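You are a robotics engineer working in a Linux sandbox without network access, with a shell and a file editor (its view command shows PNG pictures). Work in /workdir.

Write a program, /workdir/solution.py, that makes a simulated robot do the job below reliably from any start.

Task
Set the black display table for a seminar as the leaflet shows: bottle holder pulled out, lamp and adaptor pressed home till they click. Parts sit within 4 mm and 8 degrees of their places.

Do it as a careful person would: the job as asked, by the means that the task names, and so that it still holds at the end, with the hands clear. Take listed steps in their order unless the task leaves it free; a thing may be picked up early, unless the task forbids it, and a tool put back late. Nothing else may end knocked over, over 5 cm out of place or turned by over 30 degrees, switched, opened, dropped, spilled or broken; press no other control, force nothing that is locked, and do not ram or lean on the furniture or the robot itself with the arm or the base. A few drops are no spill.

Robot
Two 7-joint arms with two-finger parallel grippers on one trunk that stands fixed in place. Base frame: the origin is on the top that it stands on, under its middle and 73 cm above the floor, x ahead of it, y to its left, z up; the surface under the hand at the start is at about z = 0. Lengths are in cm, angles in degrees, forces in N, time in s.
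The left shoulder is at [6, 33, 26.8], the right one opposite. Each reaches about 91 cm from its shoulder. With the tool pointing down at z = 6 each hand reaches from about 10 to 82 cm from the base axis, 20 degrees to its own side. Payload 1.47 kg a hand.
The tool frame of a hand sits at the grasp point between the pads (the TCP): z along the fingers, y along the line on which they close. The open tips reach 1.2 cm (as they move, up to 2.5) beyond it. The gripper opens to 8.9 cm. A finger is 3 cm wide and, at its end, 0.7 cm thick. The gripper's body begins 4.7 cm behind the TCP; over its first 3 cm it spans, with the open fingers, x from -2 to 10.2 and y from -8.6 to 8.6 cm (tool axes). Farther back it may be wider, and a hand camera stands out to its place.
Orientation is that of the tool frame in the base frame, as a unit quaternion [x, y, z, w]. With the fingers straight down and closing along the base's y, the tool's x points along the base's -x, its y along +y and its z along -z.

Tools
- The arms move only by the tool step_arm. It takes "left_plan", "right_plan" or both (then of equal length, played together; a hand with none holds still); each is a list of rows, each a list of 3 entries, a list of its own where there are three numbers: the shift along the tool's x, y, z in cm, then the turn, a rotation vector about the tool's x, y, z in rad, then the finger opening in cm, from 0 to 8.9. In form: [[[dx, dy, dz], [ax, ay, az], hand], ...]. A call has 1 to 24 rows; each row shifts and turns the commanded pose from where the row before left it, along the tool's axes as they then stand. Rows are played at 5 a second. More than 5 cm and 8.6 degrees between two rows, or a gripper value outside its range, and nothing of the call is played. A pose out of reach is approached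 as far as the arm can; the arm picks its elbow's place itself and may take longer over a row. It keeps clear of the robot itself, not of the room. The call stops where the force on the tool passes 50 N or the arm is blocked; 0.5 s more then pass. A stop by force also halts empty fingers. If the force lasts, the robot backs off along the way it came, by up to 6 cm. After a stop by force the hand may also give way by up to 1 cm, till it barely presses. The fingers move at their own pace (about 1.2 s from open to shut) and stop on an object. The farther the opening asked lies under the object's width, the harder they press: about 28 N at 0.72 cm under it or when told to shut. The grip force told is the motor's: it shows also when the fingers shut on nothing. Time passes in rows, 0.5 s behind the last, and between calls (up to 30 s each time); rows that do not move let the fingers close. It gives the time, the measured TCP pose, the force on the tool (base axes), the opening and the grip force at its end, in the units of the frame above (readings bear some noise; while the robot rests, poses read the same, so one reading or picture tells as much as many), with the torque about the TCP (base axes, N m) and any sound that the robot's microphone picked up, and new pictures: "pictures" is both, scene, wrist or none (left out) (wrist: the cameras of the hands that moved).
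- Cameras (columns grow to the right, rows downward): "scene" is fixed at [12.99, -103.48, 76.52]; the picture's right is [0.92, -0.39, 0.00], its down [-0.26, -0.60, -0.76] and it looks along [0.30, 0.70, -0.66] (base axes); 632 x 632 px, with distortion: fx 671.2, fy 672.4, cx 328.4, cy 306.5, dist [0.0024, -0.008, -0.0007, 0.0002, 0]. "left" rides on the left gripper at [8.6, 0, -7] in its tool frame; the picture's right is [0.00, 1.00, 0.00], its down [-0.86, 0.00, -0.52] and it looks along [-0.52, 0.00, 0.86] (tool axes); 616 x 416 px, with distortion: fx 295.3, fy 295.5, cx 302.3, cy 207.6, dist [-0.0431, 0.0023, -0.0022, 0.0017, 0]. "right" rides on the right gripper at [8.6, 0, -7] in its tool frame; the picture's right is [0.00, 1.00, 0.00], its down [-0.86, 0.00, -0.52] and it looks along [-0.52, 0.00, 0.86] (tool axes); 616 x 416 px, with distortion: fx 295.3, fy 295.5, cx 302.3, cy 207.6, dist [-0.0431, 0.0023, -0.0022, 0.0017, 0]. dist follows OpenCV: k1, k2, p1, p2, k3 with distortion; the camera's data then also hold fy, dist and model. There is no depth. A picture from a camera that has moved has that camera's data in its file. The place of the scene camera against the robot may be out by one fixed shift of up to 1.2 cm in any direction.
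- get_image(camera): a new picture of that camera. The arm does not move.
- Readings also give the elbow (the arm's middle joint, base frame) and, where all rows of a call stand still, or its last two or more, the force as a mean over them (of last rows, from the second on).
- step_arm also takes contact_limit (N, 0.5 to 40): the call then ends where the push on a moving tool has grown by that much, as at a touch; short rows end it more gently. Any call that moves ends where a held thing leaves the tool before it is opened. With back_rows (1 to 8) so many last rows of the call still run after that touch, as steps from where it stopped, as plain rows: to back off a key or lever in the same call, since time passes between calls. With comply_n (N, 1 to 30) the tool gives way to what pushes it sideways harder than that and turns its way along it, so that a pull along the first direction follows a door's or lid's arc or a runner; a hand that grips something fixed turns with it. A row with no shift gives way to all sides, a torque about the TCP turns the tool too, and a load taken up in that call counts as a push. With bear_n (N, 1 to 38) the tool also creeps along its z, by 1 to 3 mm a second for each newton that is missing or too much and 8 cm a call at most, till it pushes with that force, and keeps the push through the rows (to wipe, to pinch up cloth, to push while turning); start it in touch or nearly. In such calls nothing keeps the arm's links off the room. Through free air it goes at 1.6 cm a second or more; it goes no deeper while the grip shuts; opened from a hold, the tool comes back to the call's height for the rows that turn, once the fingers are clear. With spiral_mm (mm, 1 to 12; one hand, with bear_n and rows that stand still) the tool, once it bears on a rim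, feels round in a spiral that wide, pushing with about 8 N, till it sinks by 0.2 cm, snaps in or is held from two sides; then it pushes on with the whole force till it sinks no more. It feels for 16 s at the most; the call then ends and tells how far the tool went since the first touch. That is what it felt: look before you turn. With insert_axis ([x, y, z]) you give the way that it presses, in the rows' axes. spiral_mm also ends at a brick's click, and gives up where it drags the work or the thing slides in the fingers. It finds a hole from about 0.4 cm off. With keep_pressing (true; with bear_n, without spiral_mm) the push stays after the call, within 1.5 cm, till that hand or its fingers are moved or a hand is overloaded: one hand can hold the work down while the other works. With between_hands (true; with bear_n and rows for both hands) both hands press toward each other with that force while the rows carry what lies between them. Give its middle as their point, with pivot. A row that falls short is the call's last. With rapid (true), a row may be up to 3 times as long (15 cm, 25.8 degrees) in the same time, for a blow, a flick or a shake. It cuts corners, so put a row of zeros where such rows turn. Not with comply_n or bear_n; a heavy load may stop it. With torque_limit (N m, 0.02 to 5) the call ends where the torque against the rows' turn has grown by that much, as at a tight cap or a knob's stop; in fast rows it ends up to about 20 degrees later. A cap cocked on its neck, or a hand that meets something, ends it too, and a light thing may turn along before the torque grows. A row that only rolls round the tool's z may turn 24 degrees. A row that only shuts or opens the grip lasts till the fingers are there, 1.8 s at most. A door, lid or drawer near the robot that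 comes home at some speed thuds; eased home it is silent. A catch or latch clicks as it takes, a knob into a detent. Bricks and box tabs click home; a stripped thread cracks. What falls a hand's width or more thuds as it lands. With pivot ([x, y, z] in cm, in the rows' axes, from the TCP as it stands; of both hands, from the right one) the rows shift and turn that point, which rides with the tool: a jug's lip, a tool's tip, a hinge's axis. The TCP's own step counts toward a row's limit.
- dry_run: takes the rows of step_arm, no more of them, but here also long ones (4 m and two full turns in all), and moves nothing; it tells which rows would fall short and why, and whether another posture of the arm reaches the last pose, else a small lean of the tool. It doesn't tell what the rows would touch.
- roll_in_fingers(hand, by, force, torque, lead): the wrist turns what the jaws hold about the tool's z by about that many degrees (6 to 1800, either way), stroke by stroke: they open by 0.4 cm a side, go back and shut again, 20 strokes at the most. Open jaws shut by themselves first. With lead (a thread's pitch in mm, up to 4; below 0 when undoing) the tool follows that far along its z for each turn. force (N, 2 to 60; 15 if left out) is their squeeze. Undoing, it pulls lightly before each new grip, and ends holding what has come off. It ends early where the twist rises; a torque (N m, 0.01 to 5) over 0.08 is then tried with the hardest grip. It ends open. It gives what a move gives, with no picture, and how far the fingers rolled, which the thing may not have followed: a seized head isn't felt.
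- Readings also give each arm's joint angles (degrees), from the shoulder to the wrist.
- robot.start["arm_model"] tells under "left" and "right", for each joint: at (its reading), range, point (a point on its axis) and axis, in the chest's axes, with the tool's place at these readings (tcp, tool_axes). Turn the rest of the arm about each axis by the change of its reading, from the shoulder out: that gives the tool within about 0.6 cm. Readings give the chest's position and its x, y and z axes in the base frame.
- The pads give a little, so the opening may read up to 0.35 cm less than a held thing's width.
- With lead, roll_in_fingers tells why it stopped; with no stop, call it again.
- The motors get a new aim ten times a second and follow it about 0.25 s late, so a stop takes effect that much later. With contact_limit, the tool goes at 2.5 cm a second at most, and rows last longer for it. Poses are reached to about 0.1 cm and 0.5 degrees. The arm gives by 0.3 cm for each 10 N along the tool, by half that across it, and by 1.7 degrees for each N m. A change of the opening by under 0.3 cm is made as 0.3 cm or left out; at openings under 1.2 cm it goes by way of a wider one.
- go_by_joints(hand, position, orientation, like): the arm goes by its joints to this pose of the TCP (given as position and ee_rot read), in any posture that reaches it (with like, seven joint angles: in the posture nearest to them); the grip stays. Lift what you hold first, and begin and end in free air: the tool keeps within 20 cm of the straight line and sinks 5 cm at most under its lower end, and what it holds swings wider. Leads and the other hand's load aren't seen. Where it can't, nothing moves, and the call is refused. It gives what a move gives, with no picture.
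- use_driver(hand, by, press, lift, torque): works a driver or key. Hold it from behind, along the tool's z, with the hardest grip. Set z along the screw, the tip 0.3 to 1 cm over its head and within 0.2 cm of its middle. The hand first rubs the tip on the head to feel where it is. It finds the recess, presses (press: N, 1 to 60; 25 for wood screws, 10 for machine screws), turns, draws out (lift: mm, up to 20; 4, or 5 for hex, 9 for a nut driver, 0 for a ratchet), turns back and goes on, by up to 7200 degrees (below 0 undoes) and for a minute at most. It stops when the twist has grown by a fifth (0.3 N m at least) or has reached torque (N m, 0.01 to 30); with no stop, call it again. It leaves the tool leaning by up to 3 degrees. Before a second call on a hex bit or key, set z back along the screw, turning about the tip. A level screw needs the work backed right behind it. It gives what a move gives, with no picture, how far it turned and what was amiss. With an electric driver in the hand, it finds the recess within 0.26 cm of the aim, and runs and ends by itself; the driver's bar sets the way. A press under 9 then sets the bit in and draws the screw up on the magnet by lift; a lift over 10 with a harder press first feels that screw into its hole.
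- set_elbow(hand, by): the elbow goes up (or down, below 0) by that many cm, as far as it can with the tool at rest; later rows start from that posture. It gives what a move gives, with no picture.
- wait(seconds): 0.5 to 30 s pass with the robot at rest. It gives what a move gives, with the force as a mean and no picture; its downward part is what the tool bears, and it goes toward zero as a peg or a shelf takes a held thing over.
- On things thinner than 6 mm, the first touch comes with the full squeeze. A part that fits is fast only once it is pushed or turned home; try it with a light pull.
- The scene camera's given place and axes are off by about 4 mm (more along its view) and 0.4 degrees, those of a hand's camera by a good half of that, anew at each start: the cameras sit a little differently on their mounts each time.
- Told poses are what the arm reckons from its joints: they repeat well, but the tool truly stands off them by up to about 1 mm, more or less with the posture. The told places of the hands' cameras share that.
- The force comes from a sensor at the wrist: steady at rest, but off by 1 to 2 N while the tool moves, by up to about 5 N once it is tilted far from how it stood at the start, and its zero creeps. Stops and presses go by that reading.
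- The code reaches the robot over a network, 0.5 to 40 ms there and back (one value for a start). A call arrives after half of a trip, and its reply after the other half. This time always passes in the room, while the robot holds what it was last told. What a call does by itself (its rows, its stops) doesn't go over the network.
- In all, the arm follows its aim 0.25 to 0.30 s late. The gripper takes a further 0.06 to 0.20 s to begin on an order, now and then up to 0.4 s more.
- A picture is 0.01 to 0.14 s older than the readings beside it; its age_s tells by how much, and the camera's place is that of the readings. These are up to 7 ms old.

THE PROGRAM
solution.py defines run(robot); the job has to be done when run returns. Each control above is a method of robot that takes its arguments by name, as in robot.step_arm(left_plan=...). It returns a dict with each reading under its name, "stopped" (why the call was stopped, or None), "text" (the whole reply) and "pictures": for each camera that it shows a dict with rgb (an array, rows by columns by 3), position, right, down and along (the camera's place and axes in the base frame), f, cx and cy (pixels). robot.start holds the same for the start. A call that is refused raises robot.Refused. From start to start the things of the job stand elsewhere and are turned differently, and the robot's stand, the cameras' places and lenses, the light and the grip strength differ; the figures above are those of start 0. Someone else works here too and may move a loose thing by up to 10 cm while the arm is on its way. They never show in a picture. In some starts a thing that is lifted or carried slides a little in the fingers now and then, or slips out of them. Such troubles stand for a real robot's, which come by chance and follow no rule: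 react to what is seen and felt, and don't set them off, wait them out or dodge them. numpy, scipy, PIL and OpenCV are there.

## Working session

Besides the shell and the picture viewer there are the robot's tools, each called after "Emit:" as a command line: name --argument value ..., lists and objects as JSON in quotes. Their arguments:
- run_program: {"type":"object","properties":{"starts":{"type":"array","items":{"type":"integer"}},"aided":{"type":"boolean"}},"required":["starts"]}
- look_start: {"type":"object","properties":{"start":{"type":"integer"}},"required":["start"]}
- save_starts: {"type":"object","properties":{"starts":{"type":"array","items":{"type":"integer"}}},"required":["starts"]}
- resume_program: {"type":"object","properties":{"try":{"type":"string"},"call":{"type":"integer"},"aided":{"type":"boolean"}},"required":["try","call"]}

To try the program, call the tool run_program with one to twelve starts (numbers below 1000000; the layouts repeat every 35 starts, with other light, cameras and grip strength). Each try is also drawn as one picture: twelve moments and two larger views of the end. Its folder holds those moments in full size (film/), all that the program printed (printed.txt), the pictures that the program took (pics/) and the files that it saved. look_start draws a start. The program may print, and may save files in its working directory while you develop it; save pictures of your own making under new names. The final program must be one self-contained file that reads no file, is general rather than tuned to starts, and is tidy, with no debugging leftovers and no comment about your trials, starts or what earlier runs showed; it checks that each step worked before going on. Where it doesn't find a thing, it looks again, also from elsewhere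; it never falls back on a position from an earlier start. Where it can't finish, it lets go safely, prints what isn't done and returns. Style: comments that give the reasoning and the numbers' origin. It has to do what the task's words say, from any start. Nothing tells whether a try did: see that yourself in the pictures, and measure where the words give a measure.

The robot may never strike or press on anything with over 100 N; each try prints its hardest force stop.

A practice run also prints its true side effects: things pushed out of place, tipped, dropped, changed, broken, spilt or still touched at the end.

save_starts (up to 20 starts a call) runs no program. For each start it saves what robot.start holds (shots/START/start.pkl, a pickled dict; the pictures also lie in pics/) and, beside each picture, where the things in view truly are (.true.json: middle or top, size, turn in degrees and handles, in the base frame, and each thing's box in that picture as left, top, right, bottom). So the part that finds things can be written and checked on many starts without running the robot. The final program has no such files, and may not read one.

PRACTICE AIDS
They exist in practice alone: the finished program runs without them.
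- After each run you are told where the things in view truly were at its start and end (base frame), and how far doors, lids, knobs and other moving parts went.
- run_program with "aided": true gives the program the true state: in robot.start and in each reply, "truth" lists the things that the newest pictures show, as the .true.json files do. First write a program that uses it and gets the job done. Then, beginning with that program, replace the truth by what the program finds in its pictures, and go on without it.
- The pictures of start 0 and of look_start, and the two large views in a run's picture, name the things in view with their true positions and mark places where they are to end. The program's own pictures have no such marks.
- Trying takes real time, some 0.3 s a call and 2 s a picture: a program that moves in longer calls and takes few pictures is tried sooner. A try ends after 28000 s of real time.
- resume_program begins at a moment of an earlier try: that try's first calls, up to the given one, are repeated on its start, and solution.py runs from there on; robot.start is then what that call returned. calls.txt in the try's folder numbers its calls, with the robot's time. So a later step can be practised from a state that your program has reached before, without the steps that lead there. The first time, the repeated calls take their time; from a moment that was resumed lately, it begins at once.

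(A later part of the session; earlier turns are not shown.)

```bash
cd /workdir/dev; export OMP_NUM_THREADS=1 OPENBLAS_NUM_THREADS=1; awk '/^== lamp head/{f=1} /^== pull/{f=0} f' ../runs/034_start432/log.txt | cut -c1-130 | grep -vE "check|rest|TOUCH" | head -44; awk '/^== adaptor/{f=1} /^== lamp post/{f=0} f' ../runs/034_start452/log.txt | cut -c1-130 | grep -E "detour|plan|insert|confirm|locate"; python3 sag.py '034_*'
```

```text
== lamp head 280 445.8 cpu 44.01
  plan lamp head right 5.21 width 2.6 tilt 30.0
!! 289 Trouble: the lamp head is no longer where it was
  304 locate lamp head 4 ([-11.3, -14.8, 1.0], 'up', [0.0, -0.0, 1.0]) err [-0.03, 0.06, -0.0] yaw -0.3 tilt 0
  304 ends lamp head 15.69 16.0
== lamp head 304 472.3 cpu 67.05
  plan lamp head right 6.16 width 2.6 tilt 15.0
  321 hand 0.37/79 0.58 moved [-0.4, -0.02, 1.15] ang 1.18 err [0.45, 0.08, -0.36] yaw -1.0 tilt 18
      shift [0.02, -0.1, -0.0] 1.00/116
  324 hand 0.45/83 0.45 moved [0.0, 0.0, 0.0] ang 0.0 err [0.4, 0.12, -0.37] yaw -0.6 tilt 17
      shift [0.05, -0.07, 0.0] 1.00/112
  343 insert False off [0.1, 0.18, -0.45]
  346 hand 0.58/83 0.61 moved [0.0, 0.0, 0.0] ang 0.0 err [0.4, 0.12, -0.43] yaw -0.1 tilt 16
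      shift [0.03, -0.09, 0.0] 1.00/120
  349 hand 0.46/88 0.46 moved [0.0, 0.0, 0.0] ang 0.0 err [0.41, 0.16, -0.35] yaw -0.6 tilt 17
      shift [0.03, -0.11, -0.0] 1.00/112
  353 hand 0.48/84 0.49 moved [0.0, 0.0, 0.0] ang 0.0 err [0.39, 0.12, -0.33] yaw -0.1 tilt 16
  368 insert False off [-0.11, -0.03, -0.02]
  371 hand 0.57/88 0.61 moved [0.0, 0.0, 0.0] ang 0.0 err [0.15, 0.14, -0.01] yaw -0.5 tilt 12
      shift [0.0, -0.09, 0.0] 1.00/120
  374 hand 0.59/86 0.69 moved [-0.07, -0.04, -0.61] ang 2.25 err [0.04, 0.03, -0.57] yaw 0.0 tilt 12
      shift [0.02, -0.07, -0.0] 1.00/113
  378 hand 0.52/82 0.58 moved [0.0, 0.0, 0.0] ang 0.0 err [0.07, 0.09, -0.58] yaw -0.1 tilt 10
  397 insert False off [0.03, -0.15, 0.01]
!! 398 Trouble: the lamp head did not go home
  LETGO lamp head False [39.57, -44.45, 28.34]
  411 hand 0.38/82 0.68 moved [-0.56, 0.03, 0.85] ang 3.61 err [-0.27, 0.07, -0.16] yaw 0.1 tilt 16
      shift [0.0, 0.0, 0.0] 0.00/0
  414 hand 0.72/81 0.76 moved [0.0, 0.0, 0.0] ang 0.0 err [-0.19, 0.15, -0.2] yaw 0.1 tilt 13
      shift [0.0, 0.0, 0.0] 0.00/0
  418 hand 0.73/83 0.78 moved [0.0, 0.0, 0.0] ang 0.0 err [-0.27, 0.07, -0.15] yaw -0.2 tilt 12
  422 insert True off [-0.02, 0.06, -0.2]
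  426 confirm lamp head True 0.00/0 off 0.45 0.0 err [-0.05, 0.11, -0.0] yaw 0.0 tilt 0
== lamp head 426 625.9 cpu 71.84
  plan lamp head right 0.48 width 2.6 tilt 0.0
  444 hand 0.86/68 0.86 moved [0.0, 0.0, 0.0] ang 0.0 err [0.05, 0.07, 0.0] yaw -0.6 tilt 0
      shift [0.01, -0.05, 0.0] 1.00/61
  447 hand 0.92/68 0.93 moved [0.0, 0.0, 0.0] ang 0.0 err [0.07, 0.05, -0.01] yaw -0.2 tilt 0
      shift [0.04, -0.07, -0.0] 1.00/66
  451 hand 0.91/68 0.92 moved [0.0, 0.0, 0.0] ang 0.0 err [0.07, 0.03, -0.06] yaw 0.2 tilt 0
   # 458 step_arm 662.0 heard: snap
  467 insert True off [0.03, -0.03, -0.01]
  471 confirm lamp head True 1.00/82 off 0.11 1.3 err [-0.02, 0.2, 0.03] yaw 0.4 tilt 0
  detour adaptor (np.float64(3.0), [34.5, -10.0, 9.6])
  plan adaptor left 3.0 width 4.4 tilt 15.0
  206 insert True off [-0.01, -0.05, 0.05]
  220 confirm adaptor False 0.07/186 off 0.06 0.0 err [0.03, 3.47, 1.45] yaw 0.0 tilt 90
  232 locate adaptor 4 ([4.9, 18.5, 8.2], 'up', [0.0, 1.0, 0.0]) err [-0.02, -0.02, -0.0] yaw 0.7 tilt 90
  detour adaptor (np.float64(3.8), [37.5, -10.0, 9.6])
  plan adaptor right 3.82 width 4.4 tilt 15.0
  267 insert True off [-0.07, -0.07, 0.06]
  280 confirm adaptor False 0.06/225 off 0.10 0.0 err [-2.94, 2.96, 1.45] yaw 0.0 tilt 90
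  292 locate adaptor 4 ([10.8, 19.0, 8.2], 'up', [-0.0, 1.0, 0.0]) err [-0.02, 0.06, -0.0] yaw 0.5 tilt 90
  detour adaptor (np.float64(3.4), [34.5, -10.0, 9.6])
  plan adaptor right 3.44 width 4.4 tilt 0.0
  316 insert True off [-0.16, -0.06, -0.06]
  329 confirm adaptor False 0.04/183 off 0.17 0.0 err [1.48, -1.83, 1.45] yaw 3.0 tilt 90
  341 locate adaptor 4 ([3.3, 23.8, 8.2], 'up', [0.0, 1.0, -0.0]) err [-0.03, -0.01, -0.0] yaw -0.0 tilt 90
  plan adaptor right 7.08 width 4.4 tilt 30.0
  382 insert True off [0.1, -0.06, 0.04]
  386 confirm adaptor True 1.00/63 off 0.29 5.0 err [0.23, 0.03, -0.01] yaw 0.2 tilt 0
034_start425 15 - before 0 toolturn [-0.5  0.   0.1] ('21.0', '0')
034_start426 15 - before 0 toolturn [0.1 0.4 0. ] ('21.0', '0')
034_start427 15 - before 0 toolturn [ 0.2 -0.1  0.3] ('21.0', '0')
034_start428 15 S before 2 toolturn [-0.5  0.1 -0.9] ('20.8', '2')
034_start430 15 - before 0 toolturn [ 0.  -0.8 -0.1] ('21.0', '0')
034_start432  0 - before 0 toolturn [-0.2  0.4 -0.1] ('21.0', '0')
034_start434 15 - before 1 toolturn [-0.2  0.2  0.2] ('21.0', '0')
034_start436 15 - before 0 toolturn [-0.1  0.3  0.1] ('21.0', '0')
034_start441 30 S before 2 toolturn [-0.3 -0.6 -0.3] ('20.8', '2')
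034_start443 30 S before 0 toolturn [0.4 0.2 0.7] ('21.0', '0')
034_start450 15 S before 0 toolturn [ 0.  -0.  -0.2] ('21.0', '0')
034_start452 30 - before 1 toolturn [ 0.1 -0.   0.2] ('20.9', '1')
```

```bash
cd /workdir && ls && ls runs | tail -5 && wc -l src/* && cat src/80_job.py
```

```text
dev
final_v1.py
pics
runs
shots
solution.py
src
start0
v
034_start436
034_start441
034_start443
034_start450
034_start452
    12 src/00_header.py
   109 src/10_geometry.py
   176 src/20_shapes.py
   173 src/30_camera.py
   164 src/35_fitting.py
   372 src/40_parts.py
   156 src/50_arm.py
   294 src/55_motion.py
   231 src/60_planning.py
   317 src/70_sight.py
   349 src/80_job.py
  2353 total
# ---------------------------------------------------------------------------
# The job
# ---------------------------------------------------------------------------

TOUCH = 3.0    # N: a little over the 2 N by which the force reading is off while the tool moves
PUSH = 35.0    # N: push fits take 24 N at the most, and the robot stops at 50 N
OVERRUN = 1.0  # cm: the hand gets no farther than this past a seat unless the part moves in the fingers
TRIES = 7


class Job:
    def __init__(self, robot):
        self.rig = Rig(robot)
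        self.scene = Scene(self.rig)
        self.sight = Sight(self.scene)
        self.holder = self.scene.parts["bottle holder"]
        self.origins = []    # the Seat from which the held part was taken, if it can go back there
        self.busy = None     # the part being moved, which is sought anew after any trouble
        self.aim = None      # the arm at work, and the tool pose that it is bound for

    # -- Taking a part ------------------------------------------------------

    def take(self, seat, rough=False):
        """Pick up the seat's part, and give the arm that holds it."""
        part = self.busy = seat.part
        for _ in range(TRIES):
            plan = self.scene.plan(seat, rough)
            if plan is None:
                raise Trouble(f"no hand gets at the {part.name}")
            if self.close_in(plan, part):
                self.clamp(plan.arm, part, plan.grip)
                self.lift(plan.arm)
                return plan.arm
        raise Trouble(f"the {part.name} was elsewhere each time the hand came")

    def close_in(self, plan, part):
        """Bring the fingers just over the part, looking from above and again from there.
        If it is a little off the place that the plan was made for, give False."""
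        arm, grip, planned = plan.arm, plan.grip, part.pose
        self.aim = arm, planned @ grip.tool
        self.scene.go(arm, plan.joints, grip.width + SPARE)
        above, up = arm.pose, part.up
        top = max((box.corners @ up).max() for box in part.placed())
        tips = (moved_spheres(planned @ grip.tool, arm.outline())[:FINGER_SPHERES, :3] @ up).min()
        for _ in range(2):
            seen = self.sight.check(part, arm)
            distance, angle = part.offset(planned)
            if not seen or distance > 0.6 or angle > 8:
                arm.slide(above)
                if not seen:
                    raise Trouble(f"the {part.name} is no longer where it was")
                return False
            arm.slide(raised(part.pose @ grip.tool, top + 1.2 - tips, up), pace=1)
        return True

    def clamp(self, arm, part, grip):
        over, grasp = arm.pose, part.pose @ grip.tool
        if arm.slide(grasp, pace=0.4, contact_limit=TOUCH + 1) and gap(arm.pose, grasp)[0] > 0.25:
            arm.slide(raised(over, 5, part.up), pace=1)
            raise Blocked(f"the fingers met something at the {part.name}")
        arm.grip(0)
        if abs(arm.opening - grip.width) > 0.45:
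            felt = arm.opening
            if felt < 0.3:
                part.mirages.append(place_of(part.pose))
            arm.grip(grip.width + SPARE)
            arm.slide(over, raised(over, 5, part.up), pace=1)
            raise Trouble(f"the {part.name} was not gripped: the fingers shut to {felt:.1f} cm")
        # The pads turn and centre the part between them; along them it stays where it was seen.
        x, _, z = place_of(inverse(arm.pose) @ part.pose) - place_of(inverse(grip.tool))
        arm.held, arm.hold, arm.width = part, at(x, 0, z) @ inverse(grip.tool), arm.opening

    def lift(self, arm):
        part = arm.held
        shift, up = self.scene.way_out(part), part.up
        if part.is_thin and part.stand is None and part.stands_at(STAND):
            part.stand = part.pose
        origin = Seat.stop(part, self.scene.table, at(*shift) @ part.pose if shift.any() else part.pose)
        self.origins = [origin] if up[2] > 0.99 else []
        self.sight.settle_hold(arm)
        part.pose, part.mirages, self.scene.seats[part.name].clicked = None, [], False
        out = at(*shift) @ raised(arm.pose, 0.3, up)
        arm.slide(out, raised(out, VIEW_RISE, up), pace=1)
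        self.still_held(arm)

    @staticmethod
    def still_held(arm):
        if arm.is_empty:
            raise Trouble(f"the {arm.held.name} slipped out of the fingers")

    def drag(self, part):
        """Draw the part into the open under the fingertips. Gives whether that could be tried."""
        found = self.scene.plan_drag(part)
        if found:
            arm, joints, start, end = found
            self.aim, self.busy = (arm, start), part
            # Should the part not follow, the next go is to be a different one.
            self.scene.blocked += [self.aim] * 2
            self.scene.go(arm, joints, 0)
            arm.slide(raised(start, 1), pace=1)
            if arm.slide(raised(start, -1.5), pace=0.25, contact_limit=TOUCH):
                arm.nudge(-TOUCH / STIFFNESS * UP)
                arm.slide(at(*place_of(end) - place_of(start)) @ arm.pose, pace=0.5, contact_limit=15)
            arm.slide(raised(arm.pose, VIEW_RISE, -start[:3, 2]), pace=1)
            self.sight.search([part], fallen=True)
        return bool(found)

    # -- Putting it in its place --------------------------------------------

    def put(self, arm, seat):
        found = self.scene.way_to_leave(arm, seat, arm.hold, arm.width, self.scene.beside(seat))
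        if found is None:
            raise Trouble(f"the {arm.hand} hand does not get the {seat.part.name} to its place")
        way, alike = found
        self.aim = arm, seat.pose @ alike @ inverse(arm.hold)
        self.scene.go(arm, way.joints, arm.asked)
        above = arm.pose
        for again in (False, True, True):
            if again and seat.ledge:
                self.try_length(arm, seat, alike)
            if self.insert(arm, seat, alike, grope=not seat.leans and (again or not seat.ledge)):
                self.release(arm, seat)
                return
            arm.slide(raised(arm.pose, above[2, 3] - arm.pose[2, 3]), pace=0.5)
        raise Trouble(f"the {seat.part.name} did not go home")

    def try_length(self, arm, seat, alike):
        """The camera sees a thin part end-on, and a slide in the fingers hardly shows.
        So its foot is set lightly on the table's top, whose height is known."""
        foot = seat.part.boxes[0].placed(seat.pose).corners[:, 2].min()
        spot = at(*-seat.ledge * seat.base.pose[:3, 0]) @ raised(seat.pose, TOP - foot) @ alike @ inverse(arm.hold)
        arm.slide(raised(spot, arm.pose[2, 3] - spot[2, 3]), pace=0.5)
        if arm.slide(raised(spot, -1.5), pace=0.25, contact_limit=TOUCH):
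            arm.hold = arm.hold @ at(0, 0, spot[2, 3] - arm.pose[2, 3])
        arm.slide(raised(arm.pose, 1.5), pace=0.5)

    def insert(self, arm, seat, alike, grope):
        """One go at bringing the held part home; if it meets the rim, it may grope
        round for the hole. Gives whether it got there."""
        def lower(rise, pace, force):
            arm.slide(at(*shift) @ raised(seat.pose, rise) @ alike @ inverse(arm.hold), pace=pace, contact_limit=force)
            self.still_held(arm)

        def short():
            return (arm.pose @ arm.hold)[2, 3] - seat.pose[2, 3]

        self.still_held(arm)
        for rise in (1.0, 0.4):
            shift = self.sight.aim(arm, seat)
            lower(seat.depth + rise, 0.4, TOUCH + 1)
        free, clicks = arm.force, self.rig.clicks
        lower(-0.5, 0.25, TOUCH)
        if short() > 0.3 and not seat.ledge:
            # It may be home all the same, having slid down in the fingers.
            self.sight.in_hand(arm, arm.look())
        touched = short()
        if touched > 0.3:
            lower(-0.5, 0.2, 2 * TOUCH)
        # A push fit that gave way between the two touches is in its hole, and groping would cock it.
        entry = 0.25 if seat.clicks and short() < touched - 0.25 else 0.6
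        if grope and seat.depth and short() > seat.depth - entry:
            self.grope(arm, seat)
        # A push fit is pressed 6 N harder each time, till it has clicked and bears 20 N.
        for _ in range(20 if seat.clicks and short() < seat.depth - 0.25 else 0):
            if short() > -OVERRUN and (arm.force - free)[2] < (20 if self.rig.clicks > clicks else PUSH):
                arm.nudge(-6 / STIFFNESS * UP)
        shortfall = short()
        self.ease(arm, free)
        seat.clicked = self.rig.clicks > clicks
        if shortfall < -OVERRUN and not seat.clicked:
            raise Trouble(f"the {seat.part.name} went past its place, or gave way in the fingers")
        # On a bare surface, a part that hangs askew touches early and then settles by itself.
        return seat.clicked if seat.clicks else shortfall < (0.3 if seat.depth else 1.2)

    @staticmethod
    def grope(arm, seat):
        """Feel round for the hole. That leaves the hand up to 3 degrees aslant, and a push fit
        stays as it is pressed in; so there the hand is righted about the part's foot."""
        upright = arm.pose
        arm.stand(2, bear_n=8, spiral_mm=5, insert_axis=(-upright[2, :3]).tolist())
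        if seat.clicks:
            foot = (upright[2, 3] - seat.part.boxes[0].placed(upright @ arm.hold).corners[:, 2].min()) * -upright[2, :3]
            arm.slide(at(*carry(arm.pose, foot) - carry(upright, foot)) @ upright, pace=0.2)

    @staticmethod
    def ease(arm, free):
        """Take the push off, so that the hand does not lunge when the fingers open.
        Sideways the arm is twice as stiff."""
        for _ in range(7):
            push = arm.force - free
            if push[2] > 2 or length(push[:2]) > 4:
                arm.nudge(np.clip(push * [0.5, 0.5, 1] - UP, -15, 15) / STIFFNESS)

    def release(self, arm, seat):
        part, arm.held = arm.held, None
        if part.name == "bottle" and not seat.depth:
            # Till the surface bears the bottle's 3 N, it may follow a finger aside.
            arm.nudge(-4.5 / STIFFNESS * UP)
        part.pose = at(*(place_of(arm.pose @ arm.hold) - place_of(seat.pose)) * [1, 1, 0]) @ seat.rest
        (_, opening), *onward = seat.parting(arm.pose, arm.width)
        arm.grip(opening)
        for number, (pose, opening) in enumerate(onward, 1):
            arm.slide(pose, pace=1.5 if number == len(onward) else 0.3, opening=opening)
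        if not self.sight.confirm(seat, arm):
            raise Trouble(f"the {part.name} did not stay where it was put")
        self.busy = None

    # -- The steps ----------------------------------------------------------

    def make_room(self, planner):
        """The planner's plan. If the tall bottle spoils that, it is put aside first."""
        plan, bottle = planner(), self.scene.seats["bottle"]
        if plan is None or plan.cost > TIGHT:
            without = planner(ignoring=[bottle.part])
            if without and (plan is None or without.cost < plan.cost - 2) and (stop := self.scene.detour(bottle)):
                self.put(self.take(stop[1]), stop[1])
                plan = planner()
        return plan

    def install(self, seat):
        for other in self.scene.seats.values():
            if other.clicks and other.filled:
                # A push fit holds its part truer than the camera sees it, and the lamp head goes by the post.
                other.part.pose = other.rest
        if seat.filled:
            # It may have slipped out of the fingers straight into its place.
            return
        plan = self.make_room(functools.partial(self.scene.plan, seat))
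        for _ in range(5):
            stop = (plan is None or plan.cost > 2 * TIGHT) and self.scene.detour(seat)
            if stop and (plan is None or plan.cost > stop[0] + 2):
                self.put(self.take(stop[1], rough=True), stop[1])
            elif plan or not self.drag(seat.part):
                break
            plan = self.scene.plan(seat)
        self.put(self.take(seat), seat)

    def pull_holder(self):
        holder, table = self.holder, self.scene.table
        plan = self.make_room(self.scene.plan_pull)
        if plan is None:
            raise Trouble("no hand gets at the bottle holder's knob")
        arm = plan.arm
        self.aim = arm, holder.pose @ plan.grip.tool
        self.scene.go(arm, plan.joints, plan.grip.width + SPARE)
        self.sight.check(holder, arm)
        arm.slide(raised(holder.pose @ plan.grip.tool, 3), pace=1)
        self.clamp(arm, holder, plan.grip)
        arm.held, free = None, arm.force
        arm.slide(table.pose @ at(-HOLDER_TRAVEL - 0.5, HOLDER_Y) @ inverse(arm.hold), pace=0.4, contact_limit=12)
        out = -carry(inverse(table.pose), place_of(arm.pose @ arm.hold))[0]
        holder.pose = table.pose @ at(-min(out, HOLDER_TRAVEL), HOLDER_Y)
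        arm.nudge((arm.force - free) / (2 * STIFFNESS))
        arm.grip(plan.grip.width + SPARE)
        arm.slide(raised(arm.pose, VIEW_RISE), pace=1.5)
        if not (self.sight.check(holder, arm) and self.holder_is_out):
            raise Trouble("the bottle holder is not all the way out")

    @property
    def holder_is_out(self):
        """As the camera has it, which looks along the runner and so is good to 0.5 cm only."""
        return (self.holder.pose is not None
                and place_of(inverse(self.scene.table.pose) @ self.holder.pose)[0] < 0.8 - HOLDER_TRAVEL)

    def start(self):
        """Draw both hands up and back, as one may begin close to the leaflet, and look round."""
        for arm in self.scene.arms:
            x, _, z = place_of(arm.pose)
            with contextlib.suppress(Blocked):
                arm.slide(at(min(30 - x, 0), 0, max(38 - z, 0)) @ arm.pose, pace=3)
        self.sight.survey()

    def inspect(self):
        """Look the table over, and find whatever is no longer in its place."""
        shots = self.sight.take(OVERVIEW, self.scene.table.pose)
        self.sight.search(self.sight.missing(shots, self.scene.loose), shots, fallen=True)

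    # -- When something goes wrong ------------------------------------------

    def let_go(self, arm):
        """Free the hand: the part goes back to where it was taken, else to a free place."""
        part = arm.held
        for stop in itertools.islice(itertools.chain(self.origins, *self.scene.stops(part, part.stances[0])), 12):
            with contextlib.suppress(Trouble):
                # The part may still be in a hole. If it is fast there, it stays.
                if not arm.held or arm.is_empty or self.draw_out(arm):
                    break
                self.put(arm, stop)
        if arm.held:
            if not arm.is_empty:
                arm.slide(raised(arm.pose, -arm.pose[2, 3]), pace=0.4, contact_limit=TOUCH)
                arm.grip(arm.width + SPARE)
            part.pose, arm.held = arm.pose @ arm.hold, None
            arm.slide(raised(arm.pose, max(SKY - arm.pose[2, 3], 0)), pace=1)

    def draw_out(self, arm):
        """Raise the held part till it is clear of everything. Gives a reason if it does not come."""
        obstacles, spheres = self.scene.obstacles(), moved_spheres(arm.pose, arm.outline())
        rise = next((rise for rise in range(12) if obstacles.clearances(spheres + [0, 0, rise, 0]).min() > ROOM), 0)
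        return arm.slide(raised(arm.pose, rise), pace=0.5, contact_limit=10)

    def attempt(self, step):
        """Try a step again and again. Gives whether it worked."""
        for _ in range(TRIES):
            try:
                if self.busy:
                    self.sight.search([part for part in self.scene.loose if part is self.busy or part.pose is None], fallen=True)
                    self.busy = None
                step()
                return True
            except Trouble as trouble:
                print(f"Trouble: {trouble}")
                if isinstance(trouble, Blocked) and self.aim:
                    self.scene.blocked.append(self.aim)
                self.aim = None
                for arm in self.scene.arms:
                    if arm.held:
                        with contextlib.suppress(Trouble):
                            self.let_go(arm)
                if isinstance(trouble, Struck):
                    # The room is not as thought, and the same move would hit it again.
                    break
        return False

    def to_do(self):
        """The steps that are not done, in the leaflet's order, by name."""
        steps = {}
        for name, seat in self.scene.seats.items():
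            if seat.base is self.holder and not self.holder_is_out:
                steps["pull the bottle holder out"] = self.pull_holder
            if not seat.filled:
                steps[f"put the {name} in its place"] = functools.partial(self.install, seat)
        return steps

    def run(self):
        going = self.attempt(self.start)
        # Twice as many rounds as the job has steps leave room to do some over.
        for _ in range(2 * len(self.to_do())):
            if going and self.to_do():
                going = self.attempt(next(iter(self.to_do().values()))) and (self.to_do() or self.attempt(self.inspect))
        for arm in self.scene.arms:
            with contextlib.suppress(Trouble):
                arm.park(self.scene.obstacles())
        for name in self.to_do():
            print(f"Not done: {name}")


def run(robot):
    Job(robot).run()
```

```bash
cd /workdir && cat src/60_planning.py
```

```text
# ---------------------------------------------------------------------------
# Choosing a hand, a grip and a way
# ---------------------------------------------------------------------------

Way = collections.namedtuple("Way", "cost joints")
Plan = collections.namedtuple("Plan", "cost arm grip joints")
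TIGHT = 4.0    # a Plan that costs more than this is worth a look for a better one


class Scene:
    """What stands where, and what the arms can do about it."""

    def __init__(self, rig):
        self.arms = list(rig.arms.values())
        self.parts = make_parts()
        self.seats = make_seats(self.parts)
        self.table = self.parts["table"]
        self.loose = [seat.part for seat in self.seats.values()]
        self.body = np.vstack([MAST] + [arm.spheres()[COLUMN] for arm in self.arms])
        self.blocked = []   # pairs of an arm and a tool pose that it did not get to

    def obstacles(self, *without):
        """The first two boxes are the surfaces that the fingers work close to."""
        if self.table.pose is None:
            # Before the table is found: anything low, and a leaflet and walls as near as they can stand.
            return Obstacles([Box((-60, -200, -20), (200, 200, SKY - 2)), Box((40, -200, 0), (200, 200, 34)),
                              Box((-200, 80, 0), (200, 200, 200)), Box((-200, -200, 0), (200, -90, 200))])
        return Obstacles([WORKTOP] + [box for part in self.parts.values() if part not in without
                                      for box in part.placed()]
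                         + [box.placed(self.table.pose) for box in SURROUNDINGS])

    def go(self, arm, joints, opening):
        """Bring the arm to a posture. Its fingers open only there, where there is room."""
        obstacles = self.obstacles()
        arm.other.park(obstacles)
        arm.grip(min(arm.asked, opening))
        arm.travel(joints, obstacles)
        arm.grip(opening)

    def beside(self, seat, *without):
        """What the hand has to keep off at the seat. A loose base lies under the part."""
        return self.obstacles(seat.part, *without, *[seat.base] * (seat.base.name in self.seats))

    def way_out(self, part):
        """The level shift that takes the part out from under the table's edge."""
        if place_of(part.pose)[2] < TOP - 2:
            slab = Obstacles(self.table.placed())
            spheres = moved_spheres(part.pose, part.spheres)
            spheres[:, 2] = TOP - 0.9
            for distance, way in itertools.product(range(12), ((-1, 0, 0), (0, 1, 0), (0, -1, 0))):
                shift = self.table.pose[:3, :3] @ way * distance
                if slab.clearances(spheres + [*shift, 0]).min() > 0.7:
                    return shift
        return np.zeros(3)

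    def approach(self, arm, moves, obstacles, rises, up=UP, load=np.zeros((0, 4))):
        """The Way to slide the hand through moves, which are (tool pose, opening),
        coming from one of the rises above the first; None if there is none."""
        poses, openings = zip(*moves)
        outlines = [hand_spheres(round(min(opening, WIDE), 1)) for opening in openings]
        spheres = np.array([moved_spheres(*pair) for pair in
                            [(raised(poses[0], rises[0], up), outlines[0]), *zip(poses, outlines)]])
        for swept in (spheres[1], np.linspace(spheres[:-1], spheres[1:], 7)):
            clear = obstacles.clearances(swept).min(axis=0)
            # The surfaces' heights are sure; a thing's place only to a few millimetres.
            if clear[:2].min() < 0.15 or clear[2:].min() < 0.35:
                return None
        if sphere_gaps(spheres[1], self.body) < 2.3:
            return None
        crowding = (step_up(clear[1], 0.8, 0.15) ** 2 + (step_up(clear[2:], 2.0, 0.35) ** 2).sum()) * 2
        gaps = [gap(pose, poses[0]) for other, pose in self.blocked if other is arm]
        doubt = sum(4 * step_up(angle, 45, 0) for distance, angle in gaps if distance < 3)
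        for rise in rises:
            found = arm.posture([raised(poses[0], rise, up), *poses], obstacles, outlines[0], load)
            if found:
                return Way(crowding + doubt + found[1] + (rise - rises[0]) / 5, found[0])
        return None

    def way_to_take(self, arm, part, grip, shift, obstacles):
        grasp, up = part.pose @ grip.tool, part.up
        out = at(*shift) @ raised(grasp, 0.3, up)
        moves = [(grasp, grip.width + SPARE), (out, grip.width), (raised(out, VIEW_RISE, up), grip.width)]
        way = self.approach(arm, moves, obstacles, VIEW_RISE + np.array([0, 5, 10]), up)
        # An arm that is too stretched to lift the part over everything may find no way on.
        stretched = way and arm.chain.follow(raised(out, SKY), way.joints) is None
        return way._replace(cost=way.cost + 2) if stretched else way

    def way_to_leave(self, arm, seat, hold, width, obstacles, known=None):
        """The cheapest Way to seat a part that sits in the hand as hold, and which of
        its like turns it then takes; None if there is none."""
        known, ways = {} if known is None else known, []
        for alike in seat.part.alike:
            tool = seat.pose @ alike @ inverse(hold)
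            key = (arm.hand, width, (np.round(tool, 2) + 0).tobytes())
            if key not in known:
                known[key] = self.approach(arm, [(tool, width), *seat.parting(tool, width)], obstacles,
                                           seat.depth + SLIDE + ROOM + np.array([0, 3, 6]),
                                           load=moved_spheres(hold, seat.part.spheres))
            if known[key]:
                ways.append((known[key], alike))
        return min(ways, key=lambda way: way[0].cost, default=None)

    def plan(self, seat, rough=False, ignoring=(), takes=None):
        """The cheapest Plan that brings a part from where it is to the seat, or None.
        takes keeps the ways to take it, for further calls with the part unmoved."""
        part, takes, known, best = seat.part, {} if takes is None else takes, {}, None
        obstacles, beside = self.obstacles(part, *ignoring), self.beside(seat, *ignoring)
        ends, shift = [seat.pose @ alike for alike in part.alike], self.way_out(part)
        for (number, grip), arm in itertools.product(enumerate(part.stance.grips), self.arms):
            if best and grip.cost >= best.cost - 0.2:
                break
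            # A hand cannot come to a seat from below.
            if (grip.rough and not rough) or all((end @ grip.tool)[2, 2] > 0.1 for end in ends):
                continue
            if (number, arm) not in takes:
                takes[number, arm] = self.way_to_take(arm, part, grip, shift, obstacles)
            take = takes[number, arm]
            if not take or (best and grip.cost + take.cost >= best.cost):
                continue
            leave = self.way_to_leave(arm, seat, inverse(grip.tool), grip.width, beside, known)
            if leave and (not best or grip.cost + take.cost + leave[0].cost < best.cost):
                best = Plan(grip.cost + take.cost + leave[0].cost, arm, grip, take.joints)
        return best

    def plan_pull(self, ignoring=()):
        """The cheapest Plan that draws the bottle holder out by its knob, or None."""
        holder, plans = self.parts["bottle holder"], []
        out = self.table.pose @ at(-HOLDER_TRAVEL, HOLDER_Y)
        loose = [box for part in self.loose if part not in ignoring for box in part.placed()]
        if Obstacles(loose).clearances(moved_spheres(out, holder.spheres)).min() < 1:
            return None
        obstacles = self.obstacles(holder, *ignoring)
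        for grip, arm in itertools.product(holder.stance.grips, self.arms):
            poses = holder.pose @ grip.tool, out @ grip.tool, raised(out @ grip.tool, VIEW_RISE)
            way = self.approach(arm, [(pose, grip.width + SPARE) for pose in poses], obstacles, [VIEW_RISE])
            if way:
                plans.append(Plan(grip.cost + way.cost, arm, grip, way.joints))
        return min(plans, key=cost_of, default=None)

    def shifts_to_open(self, part, obstacles):
        """Level shifts that give a hand more room at the part without drawing it
        into anything or off its surface, the best first."""
        spheres = moved_spheres(part.pose, part.spheres)
        foot = np.array([[*place_of(part.pose)[:2], (spheres[:, 2] - spheres[:, 3]).min(), 0]])

        def room(shift):
            # 5 cm over the part the hand is at its widest, and so far it stands out beside it.
            return min(obstacles.clearances(spheres + shift + [0, 0, 5, 0]).min(), sphere_gaps(spheres + shift, self.body) - 4)

        shifts = [turn("z", yaw)[:, 0] * distance for distance in (4, 8, 12) for yaw in range(0, 360, 10)]
        shifts = [shift for shift in shifts if room(shift) > room(0) + 1 and obstacles.clearances(foot + shift).min() < 1
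                  and obstacles.clearances(np.linspace(spheres, spheres + shift, 9)[1:] + [0, 0, 0.5, 0]).min() > 0]
        return [shift[:3] for shift in sorted(shifts, key=lambda shift: length(shift) / 8 - room(shift))]

    def plan_drag(self, part):
        """How the shut fingertips can draw a low, hemmed-in part into the open: the arm,
        its joints, and the tool's poses on the part before and after. Else None."""
        obstacles, corners = self.obstacles(part), part.boxes[0].placed(part.pose).corners
        middle = np.r_[corners[:, :2].mean(axis=0), corners[:, 2].max()]
        spots = np.unique((middle + (corners - middle) * [0.6, 0.6, 0]).round(1), axis=0)
        shifts = self.shifts_to_open(part, obstacles)[:24:3] if np.ptp(corners[:, 2]) < TOP else []
        for spot, pitch, shift, yaw in itertools.product([middle, *spots], (0, 30, 45, 60), shifts, ALL_ROUND):
            # A pitched hand reaches under the table's edge, and bears with its tips' lower corners.
            tool = at(*spot) @ turn("z", yaw) @ DOWN @ turn("y", pitch) @ at(1.2 * bool(pitch), 0, -tip_reach(0))
            for arm in self.arms:
                way = self.approach(arm, [(tool, 0), (at(*shift) @ tool, 0)], obstacles, [VIEW_RISE], -tool[:3, 2])
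                if way and way.cost < 2 * TIGHT:
                    return arm, way.joints, tool, at(*shift) @ tool
        return None

    def free_spots(self, part):
        """Places where the part can wait, those farthest from all other work first."""
        spots = [carry(self.table.pose, (x, y, TOP)) for x in (5, 8) for y in (15, 18.5, 22)]
        spots += [np.array([x, y, 0.0]) for x in (9, 14, 19) for y in range(-21, 22, 6)]
        busy = [other.pose for other in self.loose if other is not part]
        busy += [self.table.pose @ at(x, y) for x, y in (POCKET, SOCKET, LAMP_FOOT, (-3, -8), (-3, 5),
                                                         (-4, HOLDER_Y), (-10, HOLDER_Y))]
        busy = np.array([place_of(pose)[:2] for pose in busy if pose is not None])
        return sorted(spots, key=lambda spot: -length(busy - spot[:2]).min())

    def stops(self, part, stance):
        """Seats at which the part could wait in this stance, spot by spot."""
        upright = stance is part.stances[0]
        if upright and part.is_thin:
            # Thin parts do not stand by themselves.
            if part.stand is not None and not part.stands_at(STAND):
                stop = Seat.stop(part, self.table, part.stand)
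                yield [stop, Seat(part, self.table, stop.home @ ABOUT_FACE, stop.depth)]
            return
        obstacles = self.obstacles(part)
        for x, y, z in self.free_spots(part):
            poses = [flat(x, y, yaw, z + stance.level) @ stance.turned
                     for yaw in range(0, 360 // len(part.alike) if upright else 360, 45)]
            yield [Seat.stop(part, self.table, pose) for pose in poses
                   if obstacles.clearances(moved_spheres(raised(pose, 1.5), part.spheres)).min() > 1.4]

    def best_stop(self, part, stance, onward):
        """The cheapest of the first few stops that the part can be brought to, and for which
        onward() then gives a Plan. Gives the cost of both moves and the stop, or None."""
        here, takes, best, tried = part.pose, {}, None, 0
        for stops in self.stops(part, stance):
            for stop in stops:
                first = self.plan(stop, rough=True, takes=takes)
                if not first or (best and first.cost >= best[0]):
                    continue
                part.pose = stop.pose
                second = onward()
                part.pose, tried = here, tried + 1
                if second and (not best or first.cost + second.cost < best[0]):
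                    best = first.cost + second.cost, stop
            # The worse the best is so far, the longer it pays to look on.
            if tried >= np.clip(best[0] if best else np.inf, 3, 16) or (takes and not any(takes.values())):
                break
        return best

    def detour(self, seat):
        """The best_stop that brings the seat's part nearer to being fitted. It is stood up
        if that can be done. Else it is laid on its side, where there is room to do so."""
        part = seat.part

        def plan_to_stand():
            takes = {}
            stops = itertools.islice(itertools.chain(*self.stops(part, part.stances[0])), 12)
            return next(filter(None, (self.plan(stop, True, takes=takes) for stop in stops)), None) or self.plan(seat)

        best = self.best_stop(part, part.stances[0], lambda: self.plan(seat))
        if part.stance is not part.stances[0]:
            for stance in part.stances[1:]:
                if not best and abs(stance.turned[2, 2]) < 0.5:
                    best = self.best_stop(part, stance, plan_to_stand)
        return best
```

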